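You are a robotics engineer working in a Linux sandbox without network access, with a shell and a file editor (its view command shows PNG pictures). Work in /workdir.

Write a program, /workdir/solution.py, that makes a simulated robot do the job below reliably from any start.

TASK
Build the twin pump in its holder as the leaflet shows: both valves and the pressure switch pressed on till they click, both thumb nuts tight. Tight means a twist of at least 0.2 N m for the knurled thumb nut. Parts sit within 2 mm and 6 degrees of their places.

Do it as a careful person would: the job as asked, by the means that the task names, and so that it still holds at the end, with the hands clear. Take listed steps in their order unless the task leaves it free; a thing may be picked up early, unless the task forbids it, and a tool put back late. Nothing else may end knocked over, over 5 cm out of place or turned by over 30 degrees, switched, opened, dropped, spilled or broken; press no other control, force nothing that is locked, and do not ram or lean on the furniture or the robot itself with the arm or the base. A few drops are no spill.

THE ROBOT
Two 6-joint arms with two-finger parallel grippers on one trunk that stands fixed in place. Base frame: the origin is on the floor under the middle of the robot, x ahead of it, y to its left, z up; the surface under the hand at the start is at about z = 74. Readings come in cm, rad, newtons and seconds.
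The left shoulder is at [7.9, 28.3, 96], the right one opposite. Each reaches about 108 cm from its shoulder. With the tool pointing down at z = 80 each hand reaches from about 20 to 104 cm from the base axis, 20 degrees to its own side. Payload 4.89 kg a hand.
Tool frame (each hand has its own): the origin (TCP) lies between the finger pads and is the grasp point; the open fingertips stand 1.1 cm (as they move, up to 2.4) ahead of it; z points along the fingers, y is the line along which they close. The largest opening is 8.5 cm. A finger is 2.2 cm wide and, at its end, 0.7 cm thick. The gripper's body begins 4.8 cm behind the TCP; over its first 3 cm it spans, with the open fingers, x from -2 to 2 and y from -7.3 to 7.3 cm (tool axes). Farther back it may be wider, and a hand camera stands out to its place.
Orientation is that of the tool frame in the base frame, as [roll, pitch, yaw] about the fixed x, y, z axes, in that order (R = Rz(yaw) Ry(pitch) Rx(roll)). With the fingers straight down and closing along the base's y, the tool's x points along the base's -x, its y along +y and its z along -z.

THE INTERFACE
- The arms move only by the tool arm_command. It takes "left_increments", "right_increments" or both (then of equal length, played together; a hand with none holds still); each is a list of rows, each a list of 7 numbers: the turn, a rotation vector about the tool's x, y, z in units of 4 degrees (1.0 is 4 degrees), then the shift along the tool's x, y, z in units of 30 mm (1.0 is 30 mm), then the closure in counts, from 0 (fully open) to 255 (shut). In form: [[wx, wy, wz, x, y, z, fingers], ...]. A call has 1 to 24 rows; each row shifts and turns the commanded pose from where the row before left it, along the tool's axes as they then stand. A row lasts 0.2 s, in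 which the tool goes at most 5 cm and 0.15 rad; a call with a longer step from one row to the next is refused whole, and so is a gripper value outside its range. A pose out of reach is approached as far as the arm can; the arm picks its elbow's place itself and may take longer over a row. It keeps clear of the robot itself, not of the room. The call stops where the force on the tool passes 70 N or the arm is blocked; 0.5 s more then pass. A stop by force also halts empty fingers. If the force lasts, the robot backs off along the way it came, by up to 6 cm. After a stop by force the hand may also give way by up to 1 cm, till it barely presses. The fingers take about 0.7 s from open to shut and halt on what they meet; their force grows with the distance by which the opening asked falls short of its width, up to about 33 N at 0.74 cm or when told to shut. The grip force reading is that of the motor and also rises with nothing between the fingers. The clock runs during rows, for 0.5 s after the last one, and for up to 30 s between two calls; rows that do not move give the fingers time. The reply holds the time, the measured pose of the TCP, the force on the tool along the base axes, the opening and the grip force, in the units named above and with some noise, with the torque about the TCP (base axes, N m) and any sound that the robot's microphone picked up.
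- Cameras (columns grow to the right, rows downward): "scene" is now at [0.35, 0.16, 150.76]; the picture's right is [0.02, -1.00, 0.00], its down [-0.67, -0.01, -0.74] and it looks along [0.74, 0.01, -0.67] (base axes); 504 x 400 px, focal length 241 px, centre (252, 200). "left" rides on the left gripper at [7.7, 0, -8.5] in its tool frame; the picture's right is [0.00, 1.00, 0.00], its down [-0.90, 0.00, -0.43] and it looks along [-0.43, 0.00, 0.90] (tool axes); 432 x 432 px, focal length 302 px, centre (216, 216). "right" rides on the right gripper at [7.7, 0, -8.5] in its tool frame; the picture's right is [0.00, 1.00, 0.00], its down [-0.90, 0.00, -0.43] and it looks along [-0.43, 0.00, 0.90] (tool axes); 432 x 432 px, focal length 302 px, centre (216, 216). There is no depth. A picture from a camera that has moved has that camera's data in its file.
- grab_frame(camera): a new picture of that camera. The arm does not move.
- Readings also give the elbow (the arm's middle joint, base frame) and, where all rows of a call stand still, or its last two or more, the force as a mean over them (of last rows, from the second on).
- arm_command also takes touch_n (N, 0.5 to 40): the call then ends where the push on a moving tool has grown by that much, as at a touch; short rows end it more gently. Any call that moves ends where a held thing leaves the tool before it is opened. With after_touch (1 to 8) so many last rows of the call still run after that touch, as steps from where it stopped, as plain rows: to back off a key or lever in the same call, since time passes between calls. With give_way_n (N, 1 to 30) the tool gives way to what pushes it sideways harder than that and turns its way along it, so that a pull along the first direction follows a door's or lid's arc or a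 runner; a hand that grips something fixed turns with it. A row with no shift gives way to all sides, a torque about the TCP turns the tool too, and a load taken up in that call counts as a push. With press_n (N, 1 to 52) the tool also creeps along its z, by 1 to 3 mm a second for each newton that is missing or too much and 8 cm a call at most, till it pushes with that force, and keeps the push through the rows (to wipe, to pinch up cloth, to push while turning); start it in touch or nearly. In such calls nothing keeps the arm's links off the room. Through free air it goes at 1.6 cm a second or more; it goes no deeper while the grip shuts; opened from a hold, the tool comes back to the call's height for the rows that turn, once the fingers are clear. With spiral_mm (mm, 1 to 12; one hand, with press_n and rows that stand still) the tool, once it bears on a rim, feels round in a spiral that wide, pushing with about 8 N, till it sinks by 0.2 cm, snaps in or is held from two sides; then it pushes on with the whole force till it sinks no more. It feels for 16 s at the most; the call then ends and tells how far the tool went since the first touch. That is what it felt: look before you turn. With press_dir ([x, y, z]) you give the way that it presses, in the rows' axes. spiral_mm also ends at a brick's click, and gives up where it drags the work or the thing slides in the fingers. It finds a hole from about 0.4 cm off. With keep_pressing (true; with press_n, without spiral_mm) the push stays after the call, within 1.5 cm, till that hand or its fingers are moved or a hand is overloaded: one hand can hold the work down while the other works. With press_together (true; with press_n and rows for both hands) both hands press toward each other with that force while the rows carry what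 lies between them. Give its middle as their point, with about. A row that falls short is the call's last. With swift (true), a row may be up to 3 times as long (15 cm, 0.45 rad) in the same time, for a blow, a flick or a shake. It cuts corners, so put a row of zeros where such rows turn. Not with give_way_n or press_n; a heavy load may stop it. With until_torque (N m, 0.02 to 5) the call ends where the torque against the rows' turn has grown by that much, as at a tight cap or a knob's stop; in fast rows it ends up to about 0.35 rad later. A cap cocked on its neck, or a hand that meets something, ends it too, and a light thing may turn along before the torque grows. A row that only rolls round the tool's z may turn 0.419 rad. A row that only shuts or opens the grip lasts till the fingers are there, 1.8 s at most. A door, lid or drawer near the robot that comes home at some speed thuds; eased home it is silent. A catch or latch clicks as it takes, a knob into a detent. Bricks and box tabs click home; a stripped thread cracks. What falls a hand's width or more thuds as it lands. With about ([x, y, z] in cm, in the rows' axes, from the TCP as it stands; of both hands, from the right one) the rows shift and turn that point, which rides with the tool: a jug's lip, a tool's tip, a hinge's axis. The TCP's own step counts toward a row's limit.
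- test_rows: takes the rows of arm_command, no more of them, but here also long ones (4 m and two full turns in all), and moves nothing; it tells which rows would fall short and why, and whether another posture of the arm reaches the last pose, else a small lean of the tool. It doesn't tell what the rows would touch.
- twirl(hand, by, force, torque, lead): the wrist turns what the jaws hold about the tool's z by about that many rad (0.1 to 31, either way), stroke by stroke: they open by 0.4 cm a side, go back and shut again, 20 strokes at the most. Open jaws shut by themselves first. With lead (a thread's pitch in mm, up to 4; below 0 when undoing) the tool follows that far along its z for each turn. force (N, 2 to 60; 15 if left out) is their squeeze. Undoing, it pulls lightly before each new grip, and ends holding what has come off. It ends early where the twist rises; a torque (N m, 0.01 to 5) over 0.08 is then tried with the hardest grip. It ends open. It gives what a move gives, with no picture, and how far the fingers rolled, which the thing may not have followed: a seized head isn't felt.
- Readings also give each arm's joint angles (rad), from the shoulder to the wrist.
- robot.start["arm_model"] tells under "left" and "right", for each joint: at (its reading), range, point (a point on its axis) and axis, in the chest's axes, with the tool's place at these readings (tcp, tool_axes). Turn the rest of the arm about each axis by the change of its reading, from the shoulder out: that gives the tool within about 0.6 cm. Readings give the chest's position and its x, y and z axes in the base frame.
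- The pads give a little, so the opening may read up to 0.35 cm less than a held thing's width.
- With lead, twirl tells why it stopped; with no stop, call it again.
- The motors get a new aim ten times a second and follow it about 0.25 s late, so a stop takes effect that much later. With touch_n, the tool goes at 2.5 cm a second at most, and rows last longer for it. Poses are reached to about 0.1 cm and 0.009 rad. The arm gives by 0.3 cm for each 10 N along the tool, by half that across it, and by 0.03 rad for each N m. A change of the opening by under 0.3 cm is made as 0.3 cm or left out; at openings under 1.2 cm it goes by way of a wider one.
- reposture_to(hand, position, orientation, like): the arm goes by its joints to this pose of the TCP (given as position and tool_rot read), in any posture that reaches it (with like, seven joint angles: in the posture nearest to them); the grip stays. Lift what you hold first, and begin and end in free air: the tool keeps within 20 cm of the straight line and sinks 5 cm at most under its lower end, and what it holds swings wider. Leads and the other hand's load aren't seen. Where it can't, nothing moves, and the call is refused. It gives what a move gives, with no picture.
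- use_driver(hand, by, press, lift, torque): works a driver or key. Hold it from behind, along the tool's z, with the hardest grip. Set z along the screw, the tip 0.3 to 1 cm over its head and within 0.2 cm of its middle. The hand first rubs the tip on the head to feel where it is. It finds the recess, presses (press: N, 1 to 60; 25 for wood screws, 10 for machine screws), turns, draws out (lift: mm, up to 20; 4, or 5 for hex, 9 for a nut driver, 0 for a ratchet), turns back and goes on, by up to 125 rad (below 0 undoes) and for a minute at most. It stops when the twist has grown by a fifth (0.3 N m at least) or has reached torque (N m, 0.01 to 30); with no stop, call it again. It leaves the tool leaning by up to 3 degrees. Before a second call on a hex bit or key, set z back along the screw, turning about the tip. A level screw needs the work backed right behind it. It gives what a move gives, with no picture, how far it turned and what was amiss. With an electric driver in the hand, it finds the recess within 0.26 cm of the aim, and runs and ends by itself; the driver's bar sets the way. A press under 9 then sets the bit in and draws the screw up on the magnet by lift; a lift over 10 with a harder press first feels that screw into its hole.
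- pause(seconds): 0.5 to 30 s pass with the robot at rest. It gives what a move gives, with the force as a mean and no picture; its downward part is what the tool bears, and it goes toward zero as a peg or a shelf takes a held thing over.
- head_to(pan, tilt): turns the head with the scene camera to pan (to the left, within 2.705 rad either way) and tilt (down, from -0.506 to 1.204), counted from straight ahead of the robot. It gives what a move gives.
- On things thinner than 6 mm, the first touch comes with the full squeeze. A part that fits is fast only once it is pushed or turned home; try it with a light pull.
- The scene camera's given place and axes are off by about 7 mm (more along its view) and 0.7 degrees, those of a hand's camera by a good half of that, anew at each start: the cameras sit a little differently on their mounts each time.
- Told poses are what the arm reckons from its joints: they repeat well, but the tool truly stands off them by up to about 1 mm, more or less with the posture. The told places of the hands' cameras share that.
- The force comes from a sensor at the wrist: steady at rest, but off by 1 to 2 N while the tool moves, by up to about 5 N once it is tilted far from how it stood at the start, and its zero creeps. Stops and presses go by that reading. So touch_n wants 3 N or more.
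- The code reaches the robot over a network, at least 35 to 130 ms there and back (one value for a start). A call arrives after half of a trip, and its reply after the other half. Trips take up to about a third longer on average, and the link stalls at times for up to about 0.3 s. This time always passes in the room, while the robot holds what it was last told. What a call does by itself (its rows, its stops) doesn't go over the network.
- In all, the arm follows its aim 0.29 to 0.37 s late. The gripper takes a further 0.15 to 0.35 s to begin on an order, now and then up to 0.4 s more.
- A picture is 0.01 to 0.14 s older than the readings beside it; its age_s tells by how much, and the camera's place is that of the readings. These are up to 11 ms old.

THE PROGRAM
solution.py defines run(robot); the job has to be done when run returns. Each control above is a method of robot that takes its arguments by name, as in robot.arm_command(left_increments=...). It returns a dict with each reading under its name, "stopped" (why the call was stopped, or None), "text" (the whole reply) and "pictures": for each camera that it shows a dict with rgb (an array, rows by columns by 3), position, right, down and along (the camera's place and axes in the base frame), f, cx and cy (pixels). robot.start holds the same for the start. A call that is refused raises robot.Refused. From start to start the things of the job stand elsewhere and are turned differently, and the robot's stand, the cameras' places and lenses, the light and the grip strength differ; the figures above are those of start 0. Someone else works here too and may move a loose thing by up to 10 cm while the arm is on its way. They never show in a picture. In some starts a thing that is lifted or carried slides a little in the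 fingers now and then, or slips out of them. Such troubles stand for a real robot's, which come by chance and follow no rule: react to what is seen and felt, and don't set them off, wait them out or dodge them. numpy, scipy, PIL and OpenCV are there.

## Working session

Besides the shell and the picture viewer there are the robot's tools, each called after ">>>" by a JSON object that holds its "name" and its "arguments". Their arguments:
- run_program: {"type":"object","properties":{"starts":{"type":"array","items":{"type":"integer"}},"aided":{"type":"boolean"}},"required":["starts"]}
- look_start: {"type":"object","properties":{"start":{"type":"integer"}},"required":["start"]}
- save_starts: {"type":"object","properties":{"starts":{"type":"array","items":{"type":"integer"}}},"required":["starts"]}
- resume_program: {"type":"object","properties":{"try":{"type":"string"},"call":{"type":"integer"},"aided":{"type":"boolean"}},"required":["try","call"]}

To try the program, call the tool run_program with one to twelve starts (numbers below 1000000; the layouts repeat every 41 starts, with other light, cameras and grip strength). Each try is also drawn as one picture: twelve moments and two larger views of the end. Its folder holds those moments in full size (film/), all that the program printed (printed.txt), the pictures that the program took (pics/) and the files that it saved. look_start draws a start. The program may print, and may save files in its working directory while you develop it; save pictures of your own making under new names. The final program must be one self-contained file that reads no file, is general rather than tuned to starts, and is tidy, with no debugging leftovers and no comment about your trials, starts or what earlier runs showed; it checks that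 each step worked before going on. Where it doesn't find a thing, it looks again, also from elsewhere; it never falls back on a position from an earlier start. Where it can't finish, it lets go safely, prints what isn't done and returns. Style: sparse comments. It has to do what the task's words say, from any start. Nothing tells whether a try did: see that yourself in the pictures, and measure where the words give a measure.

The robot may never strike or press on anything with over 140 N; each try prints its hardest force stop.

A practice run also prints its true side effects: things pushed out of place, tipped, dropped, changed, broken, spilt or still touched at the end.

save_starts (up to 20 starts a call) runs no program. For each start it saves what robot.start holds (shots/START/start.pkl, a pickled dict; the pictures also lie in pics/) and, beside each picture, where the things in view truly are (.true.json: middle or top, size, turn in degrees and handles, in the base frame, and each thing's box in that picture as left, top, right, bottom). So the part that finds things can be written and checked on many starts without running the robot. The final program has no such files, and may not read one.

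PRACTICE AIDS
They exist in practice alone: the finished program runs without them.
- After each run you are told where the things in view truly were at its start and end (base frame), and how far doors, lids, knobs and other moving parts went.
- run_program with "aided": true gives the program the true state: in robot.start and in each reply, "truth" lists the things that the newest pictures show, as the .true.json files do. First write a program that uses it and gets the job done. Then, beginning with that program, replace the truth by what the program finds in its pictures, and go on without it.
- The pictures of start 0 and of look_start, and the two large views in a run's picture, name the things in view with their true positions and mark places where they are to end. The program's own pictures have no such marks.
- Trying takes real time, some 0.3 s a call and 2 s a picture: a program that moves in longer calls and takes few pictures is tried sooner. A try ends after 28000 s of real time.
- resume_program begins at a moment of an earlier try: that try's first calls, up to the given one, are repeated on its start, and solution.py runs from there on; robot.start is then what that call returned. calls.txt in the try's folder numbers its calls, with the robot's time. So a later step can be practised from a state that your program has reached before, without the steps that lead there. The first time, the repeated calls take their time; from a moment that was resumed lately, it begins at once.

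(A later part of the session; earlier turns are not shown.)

```bash
cd /workdir && cat src/s3*.py
```

```text
# ---------------------------------------------------------------- pictures

class View:
    """A hand camera's picture, with the poses of the camera and of the tool."""

    def __init__(self, picture, tool, opening, mount):
        self.rgb, self.f = np.asarray(picture['rgb'], np.uint8), picture['f']
        self.centre = np.array([picture['cx'], picture['cy']]) - 0.5
        self.told = np.eye(4)
        self.told[:3] = np.column_stack([picture[key] for key in ('right', 'down', 'along', 'position')])
        self.tool, self.fingers, self.mount = tool, Shape(hand_shape(round(opening, 1)).solids[:10]), mount

    @property
    def pose(self):
        return self.told @ self.mount

    @property
    def eye(self):
        return self.pose[:3, 3]

    def project(self, points):
        p = apply(inv(self.pose), points)
        return self.centre + self.f * p[..., :2] / np.maximum(p[..., 2:], 0.3)

    @cached_property
    def clear(self):
        """1 where the hand is not in the picture."""
        mask = np.pad(np.ones(np.subtract(self.rgb.shape[:2], 2), np.uint8), 1)
        for s in self.fingers.solids:
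            corners = list(product((s.x - s.hx, s.x + s.hx), (s.y - s.hy, s.y + s.hy), (s.z0, s.z1)))
            cv2.fillConvexPoly(mask, cv2.convexHull(self.project(apply(self.tool, corners)).astype(np.int32)), 0)
        return cv2.erode(mask, np.ones((7, 7), np.uint8))

    @cached_property
    def tones(self):
        """Masks of the colours that the parts have. Brightness counts against the green mat's."""
        hue, sat, val = cv2.split(cv2.cvtColor(cv2.GaussianBlur(self.rgb.astype(np.float32), (0, 0), 0.8), cv2.COLOR_RGB2HSV))
        mat = (hue > 115) & (hue < 178) & (sat > 0.16)
        level = val / (np.median(val[mat & (self.clear > 0)]) if (mat & (self.clear > 0)).any() else 100)
        plain = ~mat & (sat < 0.36)
        return {'mat': mat,
                'red': ((hue < 11) | (hue > 335)) & (sat > 0.36),
                'orange': (hue >= 11) & (hue < 31) & (sat > 0.5),
                'yellow': (hue >= 31) & (hue < 115) & (sat > np.where(hue < 70, 0.42, 0.6)),
                'wood': (hue > 15) & (hue < 115) & (sat < 0.5) & (level > 1),
                'blue': (hue > 200) & (hue < 250) & (sat > 0.4),
                'white': plain & (level > 1.05),
                'grey': plain & (level > 0.5) & (level < 1.6),
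                'black': plain & (level < 0.95) | (level < 0.3)}

    def tone(self, names):
        return np.any([self.tones[name] for name in names], 0).astype(np.uint8)

    def beside(self, things):
        """1 where neither the hand nor any of the things is in the picture."""
        mask = self.clear.copy()
        for thing in things:
            for points in thing.kind.shape.hulls if (thing.middle - self.eye) @ self.pose[:3, 2] > 6 else ():
                cv2.fillConvexPoly(mask, cv2.convexHull(self.project(apply(thing.pose, points)).astype(np.int32)), 0)
        return cv2.erode(mask, np.ones((5, 5), np.uint8))

    @cached_property
    def slopes(self):
        smooth = cv2.GaussianBlur(self.rgb.astype(np.float32), (0, 0), 0.6)
        gx, gy = cv2.Sobel(smooth, -1, 1, 0, scale=1 / 8), cv2.Sobel(smooth, -1, 0, 1, scale=1 / 8)
        xx, yy, xy = (gx * gx).sum(2), (gy * gy).sum(2), (gx * gy).sum(2)
        scale = cv2.dilate(xx + yy, np.ones((3, 3))) + 6 * np.median(xx + yy) + 4
        return np.dstack([xx - yy, 2 * xy]) / scale[..., None]

    def edge_pixels(self, points, tangents):
        at = self.project(points)
        along = unit(self.project(points + 0.01 * tangents) - at)
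        return at, along[:, ::-1] * [1, -1]

    def edge_match(self, at, normal):
        """Near 1 where the picture has an edge across normal."""
        field, (nx, ny) = sample(self.slopes, at), normal.T
        return field[..., 0] * (nx * nx - ny * ny) + field[..., 1] * 2 * nx * ny

    def edge_offsets(self, at, normal, span):
        """Pixels along each normal to the best edge within span, and how clear that edge is."""
        steps = np.arange(-span - 2, span + 2.01, 0.25)
        line = at[:, None] + steps[:, None] * normal[:, None]
        aside = normal[:, None, ::-1] * [1, -1]
        profile = sum(sample(self.rgb, line + k * aside, cv2.INTER_CUBIC).astype(np.float32) for k in (-1, 0, 1))
        slope = norm(gaussian_filter1d(profile, 2, axis=1, order=1), axis=2)
        peak = (slope >= np.roll(slope, 1, 1)) & (slope > np.roll(slope, -1, 1)) & (abs(steps) <= span)
        clarity = np.maximum(self.edge_match(line.swapaxes(0, 1), normal).T, 0) * peak
        best = (clarity * np.sqrt(slope) * np.exp(-(steps / span) ** 2)).argmax(1).clip(1, len(steps) - 2)
        rows = np.arange(len(at))
        a, b, c = (slope[rows, best + k] for k in (-1, 0, 1))
        return steps[best] + np.clip((a - c) / (a - 2 * b + c - 1e-6), -1, 1) / 8, clarity[rows, best]


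def sample(image, at, how=cv2.INTER_LINEAR):
    grid = np.ascontiguousarray(at.reshape(len(at), -1, 2), np.float32)
    return cv2.remap(image, grid, None, how).reshape(at.shape[:-1] + image.shape[2:])


class Sighting:
    """The edges of a shape that one view shows, given the other things that may be in the way."""

    def __init__(self, view, shape, pose, others=(), held=False):
        self.view, self.held = view, held
        self.blocks = [(view.fingers, view.tool)] if held else [(t.kind.shape, t.pose) for t in others]
        points, tangents = shape.edges(apply(inv(pose), view.eye))
        seen = self.shows(apply(pose, points))
        self.points, self.tangents, self.share = points[seen], tangents[seen], seen.sum() / max(len(seen), 1)

    def shows(self, points):
        if not len(points):
            return np.zeros(0, bool)
        frame = np.ones_like(self.view.clear) if self.held else self.view.clear
        seen = sample(frame, self.view.project(points), cv2.INTER_NEAREST) > 0
        for shape, pose in self.blocks:
            local, eye = apply(inv(pose), points), apply(inv(pose), self.view.eye)
            if (norm(np.cross(unit(local - eye), shape.middle - eye), axis=1) < shape.reach)[seen].any():
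                seen &= ~shape.hides(local, eye)
        return seen

    def near(self, spot, radius):
        """Keeps only the edges round a spot on the shape."""
        keep = (norm((self.points - spot)[:, :2], axis=1) < radius) & (self.points[:, 2] > spot[2] - 1.6)
        self.points, self.tangents = self.points[keep], self.tangents[keep]
        return self

    def trace(self, pose):
        """Moves the points onto the edges as the picture has them."""
        slope, _, offset, weight = self.equations(pose, 1.5)
        self.points = self.points + (slope * (offset * (weight > 0) / (slope ** 2).sum(1))[:, None]) @ pose[:3, :3]

    def pixels(self, pose):
        return self.view.edge_pixels(apply(pose, self.points), self.tangents @ pose[:3, :3].T)

    def equations(self, pose, span):
        """Weighted rows that tie each edge's offset to a shift and a turn about the base origin."""
        at, normal = self.pixels(pose)
        offset, clarity = self.view.edge_offsets(at, normal, span)
        camera, points = self.view.pose, apply(pose, self.points)
        depth = (points - camera[:3, 3]) @ camera[:3, 2]
        slope = np.column_stack([self.view.f * normal, -((at - self.view.centre) * normal).sum(1)])
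        slope = slope @ camera[:3, :3].T / depth[:, None]
        return slope, points, offset, clarity * (clarity > 0.25)


def robust_step(rows, offsets, weights, stiffness, drift, scale):
    """Least squares that discounts outliers, with springs that pull each unknown's drift back."""
    step = np.zeros(rows.shape[1])
    for softness in (4, 2, 1, 1):
        w = weights / (1 + ((offsets - rows @ step) / (scale * softness)) ** 2)
        step = np.linalg.solve(rows.T * w @ rows + np.diag(stiffness), rows.T @ (w * offsets) - stiffness * drift)
    return step


def sightings(kind, pose, views, most=None, **how):
    near = [v for v in views if (abs(v.project(apply(pose, kind.shape.middle)) - v.centre) < 1.1 * v.centre).all()]
    found = [Sighting(view, kind.shape, pose, **how) for view in near[:most]]
    return [s for s in found if s.share > 0.3 and len(s.points) > 8]


def slide(pose, seen, span, yaws=(0.0,), heights=(0.0,)):
    """The level shift within span, the turn and the lift at which the edges match best."""
    ticks = np.unique(np.linspace(-span, span, 21))
    moves = np.array(list(product(ticks, ticks, heights)))
    tried = []
    for yaw in yaws:
        start, total = turned(pose, yaw * Z, pose[:3, 3]), 0
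        for s in seen:
            at, normal = s.pixels(start)
            middle = apply(start, s.points.mean(0))
            steps = s.view.project(middle + moves) - s.view.project(middle)
            total = total + s.view.edge_match(at + steps[:, None], normal).sum(1)
        tried.append((total.max(), shift(*moves[total.argmax()]) @ start))
    return max(tried, key=lambda entry: entry[0])[1]


SIDEWAYS = 1, 1, 1e-4, 1e-5, 1e-5, 1e-5
FLAT = 1, 1, 1e-4, 1e-5, 1e-5, 0.2
LOOSE = 1, 1, 1, 0.5, 0.5, 0.5


def refine(pose, seen, play=FLAT, spans=(2, 1.5, 1.5)):
    """Moves a pose until its edges lie on those of the pictures. play: how free each shift and turn is."""
    drift = np.zeros(6)
    for span in spans:
        slope, points, offsets, weights = (np.concatenate(c) for c in zip(*(s.equations(pose, span) for s in seen)))
        pivot = points.mean(0)
        rows = np.hstack([slope, np.cross(points - pivot, slope)])
        step = robust_step(rows, offsets, weights, 1 / np.square(play), drift, max(0.35, span / 5))
        pose, drift = shift(*step[:3]) @ turned(pose, step[3:], pivot), drift + step
    return pose


def edge_score(pose, seen):
    found = [s.view.edge_offsets(*s.pixels(pose), 1.5) for s in seen]
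    offsets, clarity = (np.concatenate(c) for c in zip(*found))
    return np.mean(np.minimum(clarity / 0.5, 1) * np.exp(-(offsets / 1.2) ** 2))


def tone_score(kind, pose, seen):
    hits = []
    for s in seen:
        skin = kind.shape.skin[::1 + len(kind.shape.skin) // 150]
        points = apply(pose, skin[~kind.shape.hides(skin, apply(inv(pose), s.view.eye))])
        tone = cv2.dilate(s.view.tone(kind.tones), np.ones((3, 3), np.uint8))
        hits.append(sample(tone, s.view.project(points))[s.shows(points)])
    return np.concatenate([*hits, [0]]).mean()


def calibrate(mount, views, holder):
    """Corrects a camera's mount in place from several views of the holder, and returns the holder's pose."""
    seen = sightings(HOLDER, holder, views)
    guides = [refine(slide(holder, [s], 1.5), [s], (1, 1, 0.5, 1e-5, 1e-5, 0.1)) for s in seen]
    drift, play = np.zeros(9), np.array([0.5] * 3 + [0.01] * 3 + [1, 1, 0.1])
    for span in (10, 10, 5, 4, 3, 3, 2, 2, 1.5, 1.5):
        stack = []
        for s, guide in zip(seen, guides):
            slope, points, offsets, weights = s.equations(holder, span)
            if span == 10:
                at, normal = s.pixels(holder)
                offsets = ((s.pixels(guide)[0] - at) * normal).sum(1)
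                weights = np.full(len(at), edge_score(guide, [s]) ** 4)
            axes = s.view.pose[:3, :3]
            rows = [-slope @ axes, -np.cross(points - s.view.eye, slope) @ axes,
                    slope[:, :2], np.cross(points - holder[:3, 3], slope)[:, 2:]]
            stack.append((np.hstack(rows), offsets, weights))
        step = robust_step(*(np.concatenate(c) for c in zip(*stack)), 1 / play ** 2, drift, max(0.35, span / 5))
        mount[:] = mount @ shift(*step[:3]) @ turn(step[3:6])
        holder, drift = shift(*step[6:8]) @ holder @ turn(step[8] * Z), drift + step
    return holder, edge_score(holder, seen)


def blobs(kind, views, centre, span, foot, most):
    """Upright poses, best first, at which the views show a patch of the kind's colour and plan."""
    cell = 0.25
    grid = np.mgrid[-span[0]:span[0]:cell, -span[1]:span[1]:cell, 0:1][..., 0].transpose(1, 2, 0)
    grid = grid + [*centre[:2], foot + kind.face]
    votes = looks = 0
    for view in views:
        at = view.project(grid)
        votes = votes + sample((view.tone(kind.tones) * view.clear).astype(np.float32), at)
        looks = looks + sample(view.clear.astype(np.float32), at)
    mosaic = votes / np.maximum(looks, 1)
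    half = int((kind.shape.radius + 1) / cell)
    patch = np.mgrid[-half:half + 1, -half:half + 1, 0:1][..., 0].transpose(1, 2, 0) * cell
    yaws = [0.0] if kind.round else np.arange(0, pi, radians(5))
    replies = []
    for yaw in yaws:
        local = apply(turn(-yaw * Z), patch)
        gap = np.min([s.plan_distance(local) for s in kind.shape.solids if s.z1 > kind.face - 0.5], 0)
        inside, ring = gap < 0, (gap > 0.3) & (gap < 1)
        for hole in kind.shape.holes:
            inside &= (hole.plan_distance(local) > 0) | (hole.z0 > 0) | (hole.z1 < 0.7 * kind.face)
        replies.append(cv2.filter2D(mosaic, -1, (inside / inside.sum() - 0.8 * ring / ring.sum()).astype(np.float32)))
    best, which = np.max(replies, 0), np.argmax(replies, 0)
    poses = []
    while len(poses) < most and best.max() > 0.12:
        at = np.unravel_index(best.argmax(), best.shape)
        poses.append(shift(*grid[at][:2], foot) @ turn(yaws[which[at]] * Z))
        best[norm(grid - grid[at], axis=2) < min(1.6 * kind.shape.radius, 2.5)] = 0
    return poses


def rated(kind, pose, seen):
    return Thing(kind, pose, edge_score(pose, seen) * min(1, tone_score(kind, pose, seen) / 0.6) if seen else 0.0)


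def standing(kind, pose, views, others=(), span=0.8):
    """Fits the kind near a pose, keeping its height and tilt."""
    near = sorted(views, key=lambda view: norm(view.eye - pose[:3, 3]))
    seen = sorted(sightings(kind, pose, near, 7, others=others), key=lambda s: -s.share)[:4]
    if seen:
        yaws = [0.0] if kind.round else radians(np.arange(-6, 7, 1.5))
        pose = refine(slide(pose, seen, span, yaws), seen, spans=(2.5, 1.5))
    return rated(kind, pose, seen)


def overlap(a, b):
    if BOARD in (a.kind, b.kind) and a.kind is not b.kind:
        return False
    small, large = sorted((a, b), key=lambda t: t.kind.shape.radius)
    local = apply(inv(large.pose), small.middle)
    solids = large.kind.shape.solids[large.kind is HOLDER:]
    return min(s.plan_distance(local) for s in solids) < min(small.kind.shape.radius / 2, 1)


def find_things(views, centre, span, known):
    """The things in an area that are not among the known ones."""
    found = []
    for small in (False, True):
        options, blocks = [], [t for t in known + found if t.kind.shape.top > 3]
        missing = {k: k.count - sum(t.kind is k for t in known) for k in KINDS if k.round == small}
        for kind in (k for k in missing if missing[k] > 0):
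            for foot in {GASKET: (1.7, 0), VALVE: (0, 0.65)}.get(kind, (0,)):
                poses = blobs(kind, views, centre, span, TABLE + foot, 8 if small else 3)
                options += [standing(kind, pose, views, blocks) for pose in poses]
        for thing in sorted(options, key=lambda t: -t.score):
            enough = 0.25 if thing.kind is VALVE else 0.42 if small else 0.33
            if thing.score > enough and missing[thing.kind] and not any(overlap(thing, t) for t in known + found):
                found.append(thing)
                missing[thing.kind] -= 1
    return found


def ground_heights(views, things):
    """A map of the table in which all else, such as the leaflet, rises steeply from its near edge."""
    grid = np.mgrid[0.25:Relief.SIZE[0]:0.5, 0.25:Relief.SIZE[1]:0.5, 0:1][..., 0].transpose(1, 2, 0) + [*Relief.CORNER, TABLE]
    votes = 0
    for view in views:
        votes = votes + sample(view.beside(things) * np.where(view.tones['mat'], -2, 1).astype(np.float32), view.project(grid))
    foreign = cv2.morphologyEx((votes > 0.5).astype(np.uint8), cv2.MORPH_OPEN, np.ones((15, 15), np.uint8))
    run = np.zeros(foreign.shape, np.float32)
    for row in range(1, len(run)):
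        run[row] = (run[row - 1] + 0.5) * foreign[row]
    return TABLE + np.minimum(1.75 * run + foreign, 27).astype(np.float32)


def lumps(kind, views, centre, span, others, relief, most=1):
    """Places in space, best first, where the views agree on a lump of the kind's colour."""
    cell = max(0.3, span / 70)
    grid = np.mgrid[-span:span:cell, -span:span:cell, 0.2:16 if span < 20 else 3:cell].transpose(1, 2, 3, 0) + [*centre[:2], TABLE]
    alike = [t for t in others if {*t.kind.tones, *kind.tones} <= {'white', 'grey', 'black', 'wood', *kind.tones}
             and ({'white', 'grey', 'black'} & {*kind.tones} or {*t.kind.tones} & {*kind.tones})]
    votes = looks = 0
    for view in views:
        at, free = view.project(grid), view.beside(alike).astype(np.float32)
        votes = votes + sample(view.tone(kind.tones) * (0.7 * free + 0.3 * view.clear).astype(np.float32), at)
        looks = looks + sample(view.clear.astype(np.float32), at)
    share = (votes / np.maximum(looks, 1.5)) ** 3 * (relief.over(grid, 0.1) > 0)
    size = min(kind.shape.radius, 2) / cell
    reply = gaussian_filter(share, size / 2, mode='constant') - gaussian_filter(share, 1.2 * size, mode='constant')
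    places = []
    while len(places) < most and reply.max() > 0.03:
        places.append(grid[np.unravel_index(reply.argmax(), reply.shape)])
        reply[norm(grid[..., :2] - places[-1][:2], axis=-1) < 1.5 * kind.shape.radius] = 0
    return places


def tumbled(kind, place, views, others):
    """Fits of the kind at a place, begun from all the ways it can lie."""
    if kind.round:
        ways = [(tilt, yaw) for tilt in radians(np.arange(0, 181, 30))
                for yaw in np.linspace(0, 2 * pi, max(1, int(12 * np.sin(tilt))), endpoint=False)]
    else:
        ways = list(product(radians([0, 60, 90, 120, 180, 240, 270, 300]), radians(np.arange(0, 180, 12))))
    poses = [shift(*place) @ turn(yaw * Z) @ turn(tilt * X) @ shift(*-kind.shape.middle) for tilt, yaw in ways]
    for spans, keep in (((10, 7, 5), 14), ((5, 3, 2), 5)):
        fits = [free_fit(kind, pose, views, others if keep < 10 else (), spans) for pose in poses]
        poses = [pose for _, pose in sorted(fits, key=lambda fit: -fit[0])[:keep]]
    return poses


def free_fit(kind, pose, views, others, spans):
    """Fits all edges in all ways; returns how much speaks for the pose, and the pose."""
    seen = sightings(kind, pose, views, others=others)
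    if not seen:
        return -np.inf, pose
    pose = refine(pose, seen, LOOSE, spans)
    return (rated(kind, pose, seen).score - 0.3) * sum(len(s.points) for s in seen), pose


def recognise(guess, views, others, relief):
    """The thing's pose from close views, however it lies; None if it is not there."""
    kind = guess.kind

    def best_of(starts):
        return max((free_fit(kind, start, views, others, (3, 2, 1.5, 1.5)) for start in starts), key=lambda fit: fit[0])[1]

    pose, seen = guess.pose, sightings(kind, guess.pose, views, others=others)
    if seen:
        yaws = [0.0] if kind.round else radians(np.arange(-4.5, 5, 1.5))
        pose = best_of(slide(pose, seen, 0.8, yaws, heights) for heights in np.linspace(-0.9, 0.9, 15).reshape(5, 3))
    thing = rated(kind, pose, sightings(kind, pose, views, others=others))
    if thing.score < 0.58 or guess.fell or tilt_of(pose) > radians(8):
        for place in lumps(kind, views, guess.middle, kind.shape.radius + 2.5, others, relief):
            pose = best_of([pose, *tumbled(kind, place, views, others)])
        if kind in (BEARING, GASKET) and pose[2, 2] < 0:
            pose = pose @ turned(np.eye(4), pi * X, kind.shape.middle)
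        thing = rated(kind, pose, sightings(kind, pose, views, others=others))
    if thing.score < 0.42:
        return None
    if tilt_of(pose) < radians(4.5 if kind.round else 1.5):
        thing.pose = levelled(pose @ shift(*kind.shape.middle)) @ shift(*-kind.shape.middle)
        if abs(pose[2, 3] - TABLE) < 0.2:
            thing.pose[2, 3] = TABLE
    return thing
```

```bash
cd /workdir && cat src/s4*.py
```

```text
# ---------------------------------------------------------------- the arms

DOWN = np.diag([-1.0, 1, -1, 1])
CAMERA, CAMERA_PITCH = np.array([7.7, 0, -8.5]), radians(25.5)
OPEN = 8.5


class Setback(Exception):
    """Something went wrong that another go may mend."""


class Unfinished(Exception):
    """The job cannot be finished."""


def tool_at(point, yaw, pitch=0.0):
    """Fingers down; at yaw 0 the camera is on the robot's side, and pitch leans the fingers away from it."""
    return shift(*point) @ turn(yaw * Z) @ turn(-pitch * Y) @ DOWN


def looking_at(point, distance, pitch, yaw):
    """The tool pose whose camera sees a point from pitch off the vertical, clear of the fingers."""
    pose = tool_at(point + distance * apply(turn(yaw * Z) @ turn(-pitch * Y), Z), yaw, pitch - CAMERA_PITCH + radians(6))
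    return pose @ shift(*-CAMERA)


def yaw_and_lean(pose):
    quat = Rotation.from_matrix((pose @ DOWN)[:3, :3]).as_quat()
    yaw = 2 * np.arctan2(quat[2], quat[3])
    return yaw, rotation_of(turn(-yaw * Z) @ pose @ DOWN)


class Arm:
    def __init__(self, robot, hand):
        self.robot, self.hand = robot, hand
        self.side = 1 if hand == 'left' else -1
        self.shoulder = np.array([6, 42 * self.side, 96])
        self.mount = np.eye(4)
        self.load = self.hold = self.sight = None  # the held thing, its pose in the tool frame, and its looks there
        self.clicks = 0
        self.read(robot.start)
        self.aim, self.opening = self.pose, OPEN

    def read(self, reply):
        self.pose = shift(*reply[self.hand + '_position'])
        self.pose[:3, :3] = Rotation.from_euler('xyz', reply[self.hand + '_tool_rot']).as_matrix()
        self.width = reply[self.hand + '_grip_width']
        self.force = np.array(reply.get(self.hand + '_mean force', reply[self.hand + '_wrist_force']))
        self.stopped = reply.get('stopped') or ''
        self.clicks += any(sound in str(reply.get('heard')) for sound in ('snap', 'click'))

    def joints(self, pose):
        """The heading of the arm's plane, the two wrist joints, and how far the arm is stretched."""
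        wrist = pose[:3, 3] - 24.2 * pose[:3, 2]
        dx, dy, _ = wrist - self.shoulder
        heading = np.arctan2(dy, dx) + self.side * np.arcsin(min(1, 13.4 / np.hypot(dx, dy)))
        ahead, across = turn(heading * Z)[:3, :2].T
        inner = wrist - 10 * unit(np.cross(pose[:3, 2], across))
        return heading, wrist, inner, np.hypot((inner - self.shoulder) @ ahead, inner[2] - self.shoulder[2])

    def roll(self, pose):
        return wrap(yaw_and_lean(pose)[0] - self.joints(pose)[0])

    def reaches(self, pose):
        return 22 < self.joints(pose)[3] < 80.8 and abs(self.roll(pose)) < radians(155) and self.side * pose[1, 3] > -24

    def bulk(self, pose, opening):
        """Points on the pads, and on the rest of the hand and under the wrist."""
        pads, body = hand_points(round(opening, 1))
        heading, wrist, inner, _ = self.joints(pose)
        outward = self.side * turn(heading * Z)[:3, 1]
        hubs = np.array([wrist, inner, inner + 7 * outward, inner + 14 * outward])
        belly = np.array([(x, y, -6) for x in (-4, -2, 0, 2, 4) for y in (-4, -2, 0, 2, 4)])
        return apply(pose, pads), np.vstack([apply(pose, body), (hubs[:, None] + belly).reshape(-1, 3)])

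    def play(self, poses, **options):
        """Goes through the poses, a row each; returns why it stopped, if it did."""
        closure = float(np.clip(round(255 * (1 - self.opening / OPEN)), 0, 255))
        for first in range(0, len(poses), 24):
            rows = []
            for pose in poses[first:first + 24]:
                step, self.aim = inv(self.aim) @ pose, pose
                rows.append([*map(float, np.degrees(rotation_of(step)) / 4), *map(float, step[:3, 3] / 3), closure])
            self.read(self.robot.arm_command(**{self.hand + '_increments': rows}, **options))
            if self.stopped or norm(self.aim[:3, 3] - self.pose[:3, 3]) > 1.5:
                self.aim = self.pose
            if self.load and ('left the tool' in self.stopped or self.width < self.opening + 0.25):
                self.let_go().fell = True
                raise Setback('it slipped out of the fingers')
            if self.stopped:
                return self.stopped
        return ''

    def let_go(self):
        thing, self.load = self.load, None
        thing.pose = self.pose @ self.hold
        return thing

    def line(self, start, goal, step):
        """Poses from start to goal that turn the way the wrist can."""
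        (yaw0, lean0), (yaw1, lean1) = yaw_and_lean(start), yaw_and_lean(goal)
        sweep = self.roll(goal) + self.joints(goal)[0] - self.roll(start) - self.joints(start)[0]
        sweep = wrap(yaw1 - yaw0) if abs(wrap(sweep)) < 0.2 else sweep
        way = goal[:3, 3] - start[:3, 3]
        count = int(np.ceil(max(norm(way) / step, np.hypot(sweep, norm(lean1 - lean0)) / 0.13, 0.01)))
        return [shift(*start[:3, 3] + t * way) @ turn((yaw0 + t * sweep) * Z) @ turn(lean0 + t * (lean1 - lean0)) @ DOWN
                for t in np.arange(1, count + 1) / count]

    def within_reach(self, pose):
        while self.joints(pose)[3] > 81.0:
            pose = shift(*0.2 * unit((self.shoulder - pose[:3, 3])[:2])) @ pose
        return pose

    def follow(self, corners, step):
        poses = [self.aim]
        for corner in corners:
            poses += self.line(poses[-1], self.within_reach(corner), step)
        if self.play(poses[1:] + poses[-1:]):
            raise Setback('the arm was stopped on its way')

    def move(self, goal, step=2.0):
        self.follow([goal], step)

    def rise(self, height, step=1.5):
        self.move(shift(z=height) @ self.aim, step)

    def travel(self, goal, relief):
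        """Goes to a pose, over whatever stands in the way."""
        path = [self.aim] + self.line(self.aim, goal, 1.8)
        if self.load:  # parts are carried low
            path[1:-1] = [shift(z=min(self.aim[2, 3], goal[2, 3]) - pose[2, 3]) @ pose for pose in path[1:-1]]
        heights = []
        for pose in path:
            points = [*self.bulk(pose, self.width), *self.bulk(pose, max(self.opening, 0))]
            if self.load:
                points.append(apply(pose @ self.hold, self.load.kind.shape.skin))
            heights.append(pose[2, 3] + max(0, 1.6 - relief.gap(np.vstack(points), 1.5)))
        heights = np.minimum(np.maximum.accumulate(heights), np.maximum.accumulate(heights[::-1])[::-1])
        near = np.abs(np.subtract.outer(*[np.arange(len(path))] * 2))
        heights = np.max(heights - 1.8 * np.maximum(near - 1, 0), 1)
        path = [shift(z=z - pose[2, 3]) @ pose for pose, z in zip(path, heights)]
        self.follow([path[0], *path[:-1:2], path[-1], path[-1], goal], 4.0)
        self.correct(goal, 0.2)

    def correct(self, goal, tolerance):
        """Nudges the aim until the measured pose is the goal."""
        for _ in range(3):
            error = inv(self.pose) @ goal
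            if abs(error[:2, 3]).max() < tolerance and abs(error[2, 3]) < 0.2 and norm(rotation_of(error)) < tolerance / 8:
                break
            self.move(self.aim @ error)
        self.aim = goal if norm(goal[:3, 3] - self.pose[:3, 3]) < 0.3 else self.pose

    def feel(self, goal, force, step=0.25):
        """Goes toward a pose until it touches; returns whether it did."""
        poses = self.line(self.aim, goal, step)
        start, way = self.aim, goal[:3, 3] - self.aim[:3, 3]
        stopped = self.play(poses + poses[-1:], touch_n=force)
        if stopped:
            self.aim = shift(*unit(way) * ((self.pose - start)[:3, 3] @ unit(way)) - way) @ goal
        return bool(stopped)

    def grip(self, opening):
        self.opening = opening
        self.play([self.aim])

    def press(self, force, **options):
        """Pushes along the tool, then eases off."""
        self.play([self.aim] * 12, press_n=force, **options)
        sag = 0.05 * max(self.force[2], 0)
        self.aim = self.pose @ shift(z=sag)
        self.play([self.aim @ shift(z=-sag)])

    def view(self):
        picture = self.robot.grab_frame(camera=self.hand)['pictures'][self.hand]
        return View(picture, self.pose, self.width, self.mount)

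    def take(self, thing):
        """Notes how a thing sits in the shut fingers while it still rests where it lay."""
        self.load, self.hold, self.sight = thing, inv(self.pose) @ thing.pose, None
        self.hold[1, 3] -= apply(self.hold, thing.kind.grips[0][1] * Z)[1]
        pose = self.pose @ self.hold
        seen = sightings(thing.kind, pose, [self.view()], held=True)
        if seen:
            pose = refine(slide(pose, seen, 0.15), seen)
            seen[0].trace(pose)
            self.hold, self.sight = inv(self.pose) @ pose, seen[0]

    def check_hold(self):
        """Looks whether the held thing has slid in the fingers since."""
        if not self.sight:
            return
        self.sight.view, seen, before = self.view(), [self.sight], self.pose @ self.hold
        starts = slide(before, seen, 0, heights=np.arange(-1, 0.5, 0.04)), slide(before, seen, 0.6)
        poses = [refine(start, seen, (0.04, 0.04, 1, 0.02, 0.02, 0.01)) for start in starts]
        pose = poses[int(edge_score(poses[1], seen) > edge_score(poses[0], seen) + 0.05)]
        if edge_score(pose, seen) < 0.3 or pose[:3, 2] @ before[:3, 2] < np.cos(radians(7)):
            raise Setback('it has turned in the fingers')
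        if norm(self.sight.pixels(pose)[0] - self.sight.pixels(before)[0], axis=1).mean() > 1.3:
            self.hold = inv(self.pose) @ pose
```

```bash
cd /workdir && cat src/s5*.py
```

```text
# ---------------------------------------------------------------- grasps

PITCH_RANGE = radians(-55), radians(42)


@dataclass
class Grasp:
    cost: float
    arm: Arm
    pose: np.ndarray
    width: float
    opening: float
    square: bool  # whether the part can be fitted from this grasp


def grasp_options(thing, arms):
    kind = thing.kind
    spins = radians(np.arange(0, 360, 15)) if kind.round else np.array([0, pi]) + pi / 2 * (kind is GASKET)
    offsets = [0, 0.35, -0.35, 0.7, -0.7] + [2, -2, 3.5, -3.5] * (kind is MOTOR)
    leans = [0] if kind.round else radians([0, 6, -6, 12, -12, 18, -18])
    for (zone, (width, level, depth)), spin, pitch, lean in product(
            enumerate(kind.grips), spins, radians(np.arange(-180, 180, 6)), leans):
        base = thing.pose @ tool_at(level * Z, spin, pitch) @ turn(lean * X)
        if base[2, 2] > -0.55 or abs(base[2, 1]) > (0.6 if pitch == 0 else 0.33):
            continue
        crooked = zone > 0 or pitch != 0 or lean != 0
        cost = (3 * crooked + zone + 2 * abs(pitch) + 10 * abs(pitch - np.clip(pitch, *PITCH_RANGE))
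                + 8 * abs(lean) + 2 * abs(base[2, 1]))
        base = base @ shift(z=depth - tip_lead(width))
        for arm in arms:
            if arm.joints(base)[3] > 85:
                continue
            effort = 0.15 * abs(arm.roll(base) + arm.side * 0.8) + 0.02 * arm.joints(base)[3] + 0.3 * (arm is not arms[0])
            effort += sum(3 * np.exp(-(norm(rotation_of(inv(miss) @ base)) / 0.5) ** 2) for miss in thing.misses)
            for offset, back in product(offsets, (-0.3, 0, 0.12, 0.24) if crooked else (0, 0.12, 0.24)):
                yield Grasp(cost + effort + 1.5 * abs(offset) + 4 * back + 1.2 * crooked, arm, base @ shift(offset, 0, -back),
                            width, 0.0, not crooked and abs(offset) < 1)


def best_grasp(thing, arms, relief):
    """The least awkward grasp that is in reach and clear of everything; None if there is none."""
    best, local, shape = None, inv(thing.pose), thing.kind.shape
    for grasp in sorted(grasp_options(thing, arms), key=lambda g: g.cost):
        if best and grasp.cost >= best.cost:
            break
        pads, body = hand_points(round(grasp.width + 0.2, 1))
        if (relief.gap(apply(grasp.pose, pads), 0.1) < 0.07 or not grasp.arm.reaches(grasp.pose)
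                or relief.gap(apply(grasp.pose, body), 0.5) < 0.3
                or shape.distance(apply(local @ grasp.pose, pads)).min() < 0.02
                or shape.distance(apply(local @ grasp.pose, body)).min() < 0.25):
            continue
        blind = relief.blocks(thing.middle, apply(grasp.pose, CAMERA - 3 * Z))
        for extra, cost in ((1.6, 0.0), (1.0, 0.3), (0.5, 1.0)):
            pads, body = grasp.arm.bulk(grasp.pose, grasp.width + extra)
            if relief.gap(pads, 0.1) > 0.07 and relief.gap(body, 0.5) > 0.3:
                cramped = 1.0 * (relief.gap(pads, 0.5) < 0.07) + 1.0 * (relief.gap(body, 1.5) < 1)
                cost += grasp.cost + 1.5 * blind + cramped * (1 + 2 * len(thing.misses))
                if not best or cost < best.cost:
                    best = Grasp(cost, grasp.arm, grasp.pose, grasp.width, grasp.width + extra, grasp.square)
    return best


# ---------------------------------------------------------------- the job

class Job:
    def __init__(self, robot):
        self.robot = robot
        self.arms = [Arm(robot, 'left'), Arm(robot, 'right')]  # the one at work comes first
        self.ground = np.full((2, 2), TABLE + 15, np.float32)
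        self.loose, self.pump = [], []
        self.close = []  # the views of the thing inspected last
        self.todo = list(STEPS)

    def others(self, thing=None):
        held = [arm.load for arm in self.arms]
        return [t for t in self.pump + self.loose if t is not thing and t not in held]

    def relief(self, without=None, cell=0.1):
        return Relief(self.others(without), self.ground, cell)

    def park(self, arm):
        arm.travel(tool_at([45, 45 * arm.side, 100], 0), self.relief(cell=0.5))

    def go(self, arm, pose):
        if arm is not self.arms[0]:
            self.park(self.arms[0])
            self.arms.reverse()
        arm.travel(pose, self.relief(cell=0.5))

    def look(self, arm, pose):
        arm.opening = OPEN
        self.go(arm, pose)
        return arm.view()

    # ------------------------------------------------------------ finding

    def scan(self, yaw=0.0):
        """Pictures of the whole table."""
        views = []
        for arm in list(self.arms):
            columns = [45, 27, 9]
            for x, pitch in ((48, 0), (62, 0), (76, 0), (88, radians(15))):
                for y in columns:
                    pose = shift(x, y * arm.side, 96) @ turn(-pitch * Y) @ tool_at([0, 0, 0], yaw * arm.side)
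                    views.append(self.look(arm, arm.within_reach(pose)))
                columns.reverse()
        return views

    def survey(self):
        """Finds the holder, corrects both cameras on it and maps the table."""
        self.park(self.arms[1])
        for yaw in (0, -1, 1):
            views = self.scan(yaw)
            close = [] if self.pump else self.find_holder(views)
            if self.pump:
                self.loose += find_things(views + close, [75, 0], (42, 60), self.others())
                self.ground = ground_heights(views, self.others()) if close else self.ground
                if len(self.loose) == sum(kind.count for kind in KINDS):
                    return
        if not self.pump:
            raise Unfinished('the holder was not found')

    def find_holder(self, views):
        """Returns the close views taken of it, if it was found."""
        options = [standing(HOLDER, pose, views, span=1.5) for pose in blobs(HOLDER, views, [72, 0], (30, 45), TABLE, 3)]
        for holder in sorted((t for t in options if t.score > 0.15), key=lambda t: -t.score)[:2]:
            close = self.calibrate_on(holder)
            if close:
                self.pump = [holder]
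                return close
        return []

    def calibrate_on(self, holder):
        views = []
        for arm in list(self.arms):
            poses = [looking_at(apply(holder.pose, 4 * Z), distance, radians(pitch), radians(yaw)) for distance, pitch, yaw in
                     ((25, 20, 0), (25, 35, 60), (24, 18, 125), (26, 40, 0), (25, 35, -60), (24, 18, -125))]
            own = [self.look(arm, pose) for pose in poses if arm.reaches(pose)]
            arm.mount[:] = np.eye(4)
            if len(own) < 3:
                return []
            holder.pose, score = calibrate(arm.mount, own, holder.pose)
            if score < 0.6:
                arm.mount[:] = np.eye(4)
                return []
            views += own
        return views

    def views_of(self, point, distance, count, without=None):
        """Pictures of a place from different sides, as far as reach and the things around allow."""
        relief, options = self.relief(without, 0.5), []
        solid = self.relief(cell=0.5)
        for arm, (far, pitch, cost), yaw in product(
                self.arms, ((0, 28, 0), (5, 28, 0.6), (3, 14, 0.8), (5, 42, 1.0), (10, 25, 1.4), (10, 52, 2)), radians(np.arange(0, 360, 20))):
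            pose = looking_at(point, distance + far, radians(pitch), yaw)
            if arm.reaches(pose) and solid.gap(np.vstack(arm.bulk(pose, OPEN)), 1.5) > 1.6:
                eye = apply(pose, CAMERA)
                effort = 0.15 * abs(arm.roll(pose) - arm.roll(arm.pose)) + 0.02 * norm((point - arm.shoulder)[:2])
                options.append((cost + 4 * relief.blocks(point, eye) + effort, arm, pose, unit(eye - point)))
        views, rays = [], []
        while options and len(views) < count:
            def price(option):
                alike = sum(max(0, 0.55 - norm(option[3] - ray)) for ray in rays)
                return option[0] + 8 * alike + (3 if views else 0.3) * (option[1] is not self.arms[0])
            _, arm, pose, ray = min(options, key=price)
            views.append(self.look(arm, pose))
            rays.append(ray)
        return views

    def inspect(self, thing):
        """Measures a thing closely; returns whether it is there."""
        self.close = self.views_of(thing.middle, 17 if thing.kind.round else 21, 3 if thing.fell else 2, thing)
        found = recognise(thing, self.close, self.others(thing), self.relief(thing)) if self.close else None
        if found:
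            thing.pose, thing.score, thing.fell = found.pose, found.score, False
        return bool(found)

    def remap(self, views, centre, span):
        """Finds the loose things of an area anew."""
        inside = [t for t in self.loose if (abs(t.middle - centre)[:2] < np.subtract(span, 2)).all()]
        gone = [t for t in inside if standing(t.kind, t.pose, views, self.others(t), 0.3).score < 0.25]
        self.loose = [t for t in self.loose if t not in gone]
        for thing in find_things(views, centre, span, self.others()):
            thing.fell = True
            self.loose.append(thing)

    def candidates(self, kind, last):
        """Where a part of this kind may be, the likeliest first, looking ever farther afield."""
        def known():
            near = last.middle if last else self.pump[0].middle
            return sorted((t for t in self.loose if t.kind is kind), key=lambda t: norm(t.middle - near))

        def search(views, centre, span):
            before = list(self.loose)
            self.remap(views, centre, span)
            yield from (t for t in known() if t not in before)
            for place in lumps(kind, views, centre, max(span), self.others(), self.relief(), 3):
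                self.loose.append(Thing(kind, shift(*place - kind.shape.middle), fell=True))
                yield self.loose[-1]

        first = [last] if last else known()[:1]
        yield from first
        for thing in first:
            centre = np.append(thing.middle[:2], TABLE + 1)
            yield from search(self.views_of(centre, 30, 3), centre, (18, 18))
        for yaw in (0, -1, 1):
            yield from search(self.scan(yaw), np.array([73, 0, TABLE]), (45, 62))
            yield from known()

    def locate(self, kind, last=None):
        if last and last.fell:
            points = apply(last.pose, kind.shape.skin)
            last.pose = shift(z=-self.relief(last).gap(points, 0.1)) @ last.pose
        for thing in self.candidates(kind, last):
            if self.inspect(thing):
                return thing
            self.loose.remove(thing)
        raise Unfinished(f'no {kind.name} was found')

    # ------------------------------------------------------------ handling

    def pick(self, thing):
        """Takes a thing up; returns whether it can be fitted from that grasp."""
        grasp = best_grasp(thing, self.arms, self.relief(thing))
        if not grasp:
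            self.clear_round(thing)
            raise Setback('there was no room to take it')
        arm, kind, goal = grasp.arm, thing.kind, grasp.pose
        arm.opening = grasp.opening
        self.go(arm, arm.within_reach(goal @ shift(z=-3)))
        seen = sightings(kind, thing.pose, [arm.view()], others=self.others(thing))
        if seen:
            now = rated(kind, refine(slide(thing.pose, seen, 0.3), seen, SIDEWAYS if kind.round else FLAT), seen)
            if now.score < 0.25:
                thing.misses += (goal,)
                raise Setback('it is not where it was')
            if now.score > 0.45 and seen[0].share > 0.7:
                goal, thing.pose = now.pose @ inv(thing.pose) @ goal, now.pose
        blocked = arm.feel(goal, 8, 0.5) and norm((arm.pose - goal)[:3, 3]) > 0.25
        if not blocked:
            arm.grip(max(grasp.width - 1, 0.2))
        if blocked or abs(arm.width - grasp.width) > 0.45:
            thing.misses += (goal,)
            arm.grip(grasp.opening)
            arm.move(arm.aim @ shift(z=-3))
            raise Setback('the fingers met something' if blocked else 'the fingers missed it')
        arm.take(thing)
        thing.misses, thing.fast = (), False
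        arm.rise(2.0, 0.7)
        return grasp.square

    def clear_round(self, thing):
        """Moves the nearest loose part away from a thing."""
        def gap(other):
            return thing.kind.shape.distance(apply(inv(thing.pose) @ other.pose, other.kind.shape.skin)).min()

        for other in sorted((t for t in self.loose if t is not thing and t.kind.grips and gap(t) < 4), key=gap):
            if self.inspect(other) and best_grasp(other, self.arms, self.relief(other)):
                self.pick(other)
                self.set_down(self.arms[0])
                return

    def release(self, arm, extra):
        thing = arm.let_go()
        arm.grip(arm.width + extra)
        arm.move(arm.aim @ shift(z=-3), 1.0)
        return thing

    def set_down(self, arm):
        """Stands the held part on a clear spot in easy reach, as upright as the hand can."""
        shape, relief, here = arm.load.kind.shape, self.relief(cell=0.5), (arm.pose @ arm.hold)[:3, 3]
        up = arm.hold[:3, 2]
        pitch = np.arctan2(-up[0], -up[2])
        lying = turn((pitch - np.clip(pitch, *PITCH_RANGE)) * inv(arm.hold)[:3, 1])
        lying = shift(z=-apply(lying, shape.skin)[:, 2].min()) @ lying
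        spots = np.array([(x, y * arm.side, TABLE) for x in range(48, 88, 2) for y in range(-12, 48, 2)], float)
        spots = spots[relief.over(spots, round(min(shape.radius, 4) + 2.5)) > -0.1]
        crowded = relief.over(spots + 5 * Z, 11) < 0
        climbs = relief.over(np.linspace([*here[:2], TABLE], spots, 40) + 4 * Z, 0.5).min(0) < 0
        order = norm(spots - here, axis=1) + 20 * crowded + 30 * climbs
        order += 5 * np.maximum(norm((spots - arm.shoulder)[:, :2], axis=1) - 82, 0)
        for spot in spots[np.argsort(order)]:
            poses = [shift(*spot) @ turn(yaw * Z) @ lying @ inv(arm.hold) for yaw in radians(np.arange(0, 360, 20))]
            for pose in sorted(filter(arm.reaches, poses), key=lambda p: abs(arm.roll(p) - arm.roll(arm.pose))):
                if (relief.gap(arm.bulk(pose, arm.width + 1.5)[1], 1.5) > 0.2
                        and relief.gap(apply(pose @ arm.hold, shape.skin), 2.5) > -0.1):
                    self.go(arm, shift(z=1.7) @ pose)
                    arm.feel(shift(z=-0.03) @ pose, 4)
                    self.release(arm, 1.5).fell = tilt_of(lying) > 0.1
                    return
        raise Unfinished('there is no room to put a part down')

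    # ------------------------------------------------------------ fitting

    def seat(self, step, views, others):
        """The pose at which the part is home, after measuring its guide in the views."""
        nominal = apply(self.pump[0].pose, [step.place, 0, step.height])
        guide = min((t for t in self.pump if t.kind is step.guide), key=lambda t: norm((t.middle - nominal)[:2]))
        kind, along = guide.kind, yaw_of(self.pump[0].pose)
        spot = np.array([0 if kind.round else step.place * np.sign(np.cos(yaw_of(guide.pose) - along)), 0, kind.face])
        seen = [Sighting(view, kind.shape, guide.pose, [t for t in others if t is not guide]) for view in views]
        seen = [s for s in seen if len(s.near(spot, max(step.kind.shape.radius + 0.5, 2.5 * kind.round)).points) > 25]
        if seen:
            pose = refine(slide(guide.pose, seen, 0.3), seen, SIDEWAYS if step.kind.round else FLAT)
            guide.pose = pose if edge_score(pose, seen) > 0.35 else guide.pose
        along += 0 if kind.round else wrap(yaw_of(guide.pose) - along, pi)
        return shift(*apply(guide.pose, spot)[:2], nominal[2]) @ turn(along * Z)

    def seated(self, thing, step, leeway):
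        if norm(apply(self.pump[0].pose, [step.place, 0, step.height]) - thing.pose[:3, 3]) > 1.5:
            return False
        error = inv(self.seat(step, self.close, self.others())) @ thing.pose
        aside = leeway + (0.14 if step.kind in (WOBBLE, DIAPHRAGM, PLATE) else 0.3)  # the others centre themselves
        above = leeway + 0.27 + (0 if thing.fast or step.kind is GASKET else step.short)
        return norm(error[:2, 3]) < aside and -0.3 < error[2, 3] < above and tilt_of(error) < radians(6)

    def tool_for(self, arm, step, seat):
        """The tool pose at which the held part is home, with the hand between the studs."""
        want = yaw_of(seat) + pi / 2 * (step.kind is GASKET)
        want = min((want, want + pi), key=lambda yaw: abs(arm.roll(tool_at(seat[:3, 3], yaw))))
        spin = wrap(want - yaw_and_lean(seat @ inv(arm.hold))[0])
        return seat @ turn((spin if step.kind.round else pi * round(spin / pi)) * Z) @ inv(arm.hold)

    def line_up(self, arm, step):
        """From beside the pump, checks the hold and measures the seat."""
        over = shift(z=step.entry + 1.7) @ self.tool_for(arm, step, self.seat(step, [], []))
        poses = [over @ shift(*aside) for aside in ([(-7, 0)] if step.kind is GASKET else [(-4.5, 6.5), (-4.5, -6.5)])]
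        self.go(arm, min(poses, key=lambda p: norm((p - arm.pose)[:3, 3]) + 100 * (not arm.reaches(p))))
        arm.check_hold()
        return self.seat(step, [arm.view()], self.others() + [Thing(step.kind, arm.pose @ arm.hold)])

    def lower(self, arm, step, seat):
        """Lowers the part by feel; returns whether it got into its seat."""
        def left():
            return (arm.pose @ arm.hold - seat)[2, 3] - step.short

        enough = min(0.3, (step.entry - step.short) / 2)
        for force in (4, 6, 8):
            before = left()
            arm.feel(shift(z=-before - 0.4) @ arm.aim, force)
            if left() < 0.15 or (force > 4 and before - left() < 0.08):
                break
        if left() > 0.15:
            arm.check_hold()
        if left() > enough and step.kind.round:
            arm.press(8, spiral_mm=3)
            arm.check_hold()
        return left() < enough

    def insert(self, arm, step):
        seat, clicks = self.line_up(arm, step), arm.clicks
        self.go(arm, shift(z=step.entry + 0.45) @ self.tool_for(arm, step, seat))
        for nudge in ((0, 0), (0.13, 0), (-0.13, 0), (0, 0.13), (0, -0.13)):
            over = shift(z=step.entry + 0.45) @ self.tool_for(arm, step, seat) @ shift(*nudge)
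            if any(nudge):
                arm.rise(over[2, 3] - arm.pose[2, 3])
            arm.correct(over, 0.055)
            if self.lower(arm, step, seat):
                for force in (20, 30) if step.kind is VALVE else ():
                    if arm.clicks == clicks:
                        arm.press(force)
                thing = self.release(arm, 0.9)
                thing.pose, thing.fast = shift(z=step.short * (step.kind is NUT)) @ seat, arm.clicks > clicks
                return
        arm.rise(step.entry + 1)
        raise Setback('it does not go in')

    def tool_over(self, arm, thing, height):
        yaw = yaw_of(self.pump[0].pose)
        poses = [tool_at(thing.pose[:3, 3] + height * Z, yaw + k * pi) for k in (0, 1)]
        return min(poses, key=lambda pose: abs(arm.roll(pose)))

    def click_home(self, arm, thing):
        """Presses on the thing with shut fingertips, harder each time, until it clicks."""
        top, clicks = self.tool_over(arm, thing, thing.kind.shape.top + tip_lead(0)), arm.clicks
        arm.grip(0)
        self.go(arm, shift(z=1.7) @ top)
        arm.feel(shift(z=-0.4) @ top, 4)
        for force in (25, 38, 52):
            if arm.clicks == clicks:
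                arm.press(force)
        arm.rise(3)
        thing.fast = arm.clicks > clicks

    def tighten(self, arm, nut):
        width, level, depth = NUT.grips[0]
        grip = self.tool_over(arm, nut, level - depth + tip_lead(width))
        arm.opening = width + 1.2
        self.go(arm, shift(z=2.5) @ grip)
        arm.feel(grip, 8, 0.5)
        for _ in range(4):
            arm.read(self.robot.twirl(hand=arm.hand, by=31, lead=1.0, torque=0.3))
            arm.aim = arm.pose
            if arm.stopped:
                break
        nut.fast = 'rose to the torque' in arm.stopped
        nut.pose = shift(z=(arm.pose - grip)[2, 3]) @ nut.pose
        arm.grip(width + 1.2)
        arm.rise(3)

    def fit(self, step):
        """Brings a part to its seat and fastens it, looking after each action at what came of it."""
        thing = None
        for attempt in range(16):
            try:
                self.free_hands()
                thing = self.locate(step.kind, thing if thing in self.loose else None)
                if not self.seated(thing, step, 0.02 * attempt):
                    if self.pick(thing):
                        self.insert(self.arms[0], step)
                elif step.kind in (VALVE, SWITCH) and not thing.fast:
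                    self.click_home(self.arms[0], thing)
                elif step.kind is NUT and not thing.fast:
                    self.tighten(self.arms[0], thing)
                else:
                    self.loose.remove(thing)
                    self.pump.append(thing)
                    return
            except Setback as setback:
                print(f'{step.kind.name}: {setback}; trying again')
        raise Unfinished(f'the {step.kind.name} would not go home')

    def free_hands(self):
        if self.arms[0].load:
            self.set_down(self.arms[0])

    def walled_in(self, thing):
        """Whether a part lies where the growing pump will leave no room to take it."""
        holder = self.pump[0].pose
        gap = HOLDER.shape.distance(apply(inv(holder) @ thing.pose, thing.kind.shape.skin)).min()
        if gap > 4 or thing.kind in (BOARD, MOTOR):
            return False
        built = [Thing(s.kind, holder @ shift(s.place, 0, s.height)) for s in STEPS]
        earlier = built[:[t.kind for t in built].index(thing.kind) + thing.kind.count - 1]
        grasp = best_grasp(thing, self.arms, Relief(self.others(thing) + earlier, self.ground))
        return not (grasp and grasp.square)

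    def make_room(self):
        for thing in [t for t in self.loose if self.walled_in(t)]:
            for _ in range(6):
                try:
                    self.free_hands()
                    thing = self.locate(thing.kind, thing if thing in self.loose else None)
                    if not self.walled_in(thing):
                        break
                    self.pick(thing)
                except Setback as setback:
                    print(f'{thing.kind.name}: {setback}; trying again')

    def build(self):
        self.survey()
        self.make_room()
        while self.todo:
            self.fit(self.todo[0])
            self.todo.pop(0)

    def stand_clear(self):
        arm = self.arms[0]
        for _ in range(3):
            with suppress(Unfinished, Setback, self.robot.Refused):
                self.free_hands()
                arm.opening = OPEN
                self.park(arm)
                return


def run(robot):
    job = Job(robot)
    try:
        job.build()
        print('The pump is built.')
    except (Unfinished, Setback, robot.Refused) as trouble:
        print(f'Stopped: {trouble}. Not done: ' + ', '.join(step.kind.name for step in job.todo))
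    job.stand_clear()
```

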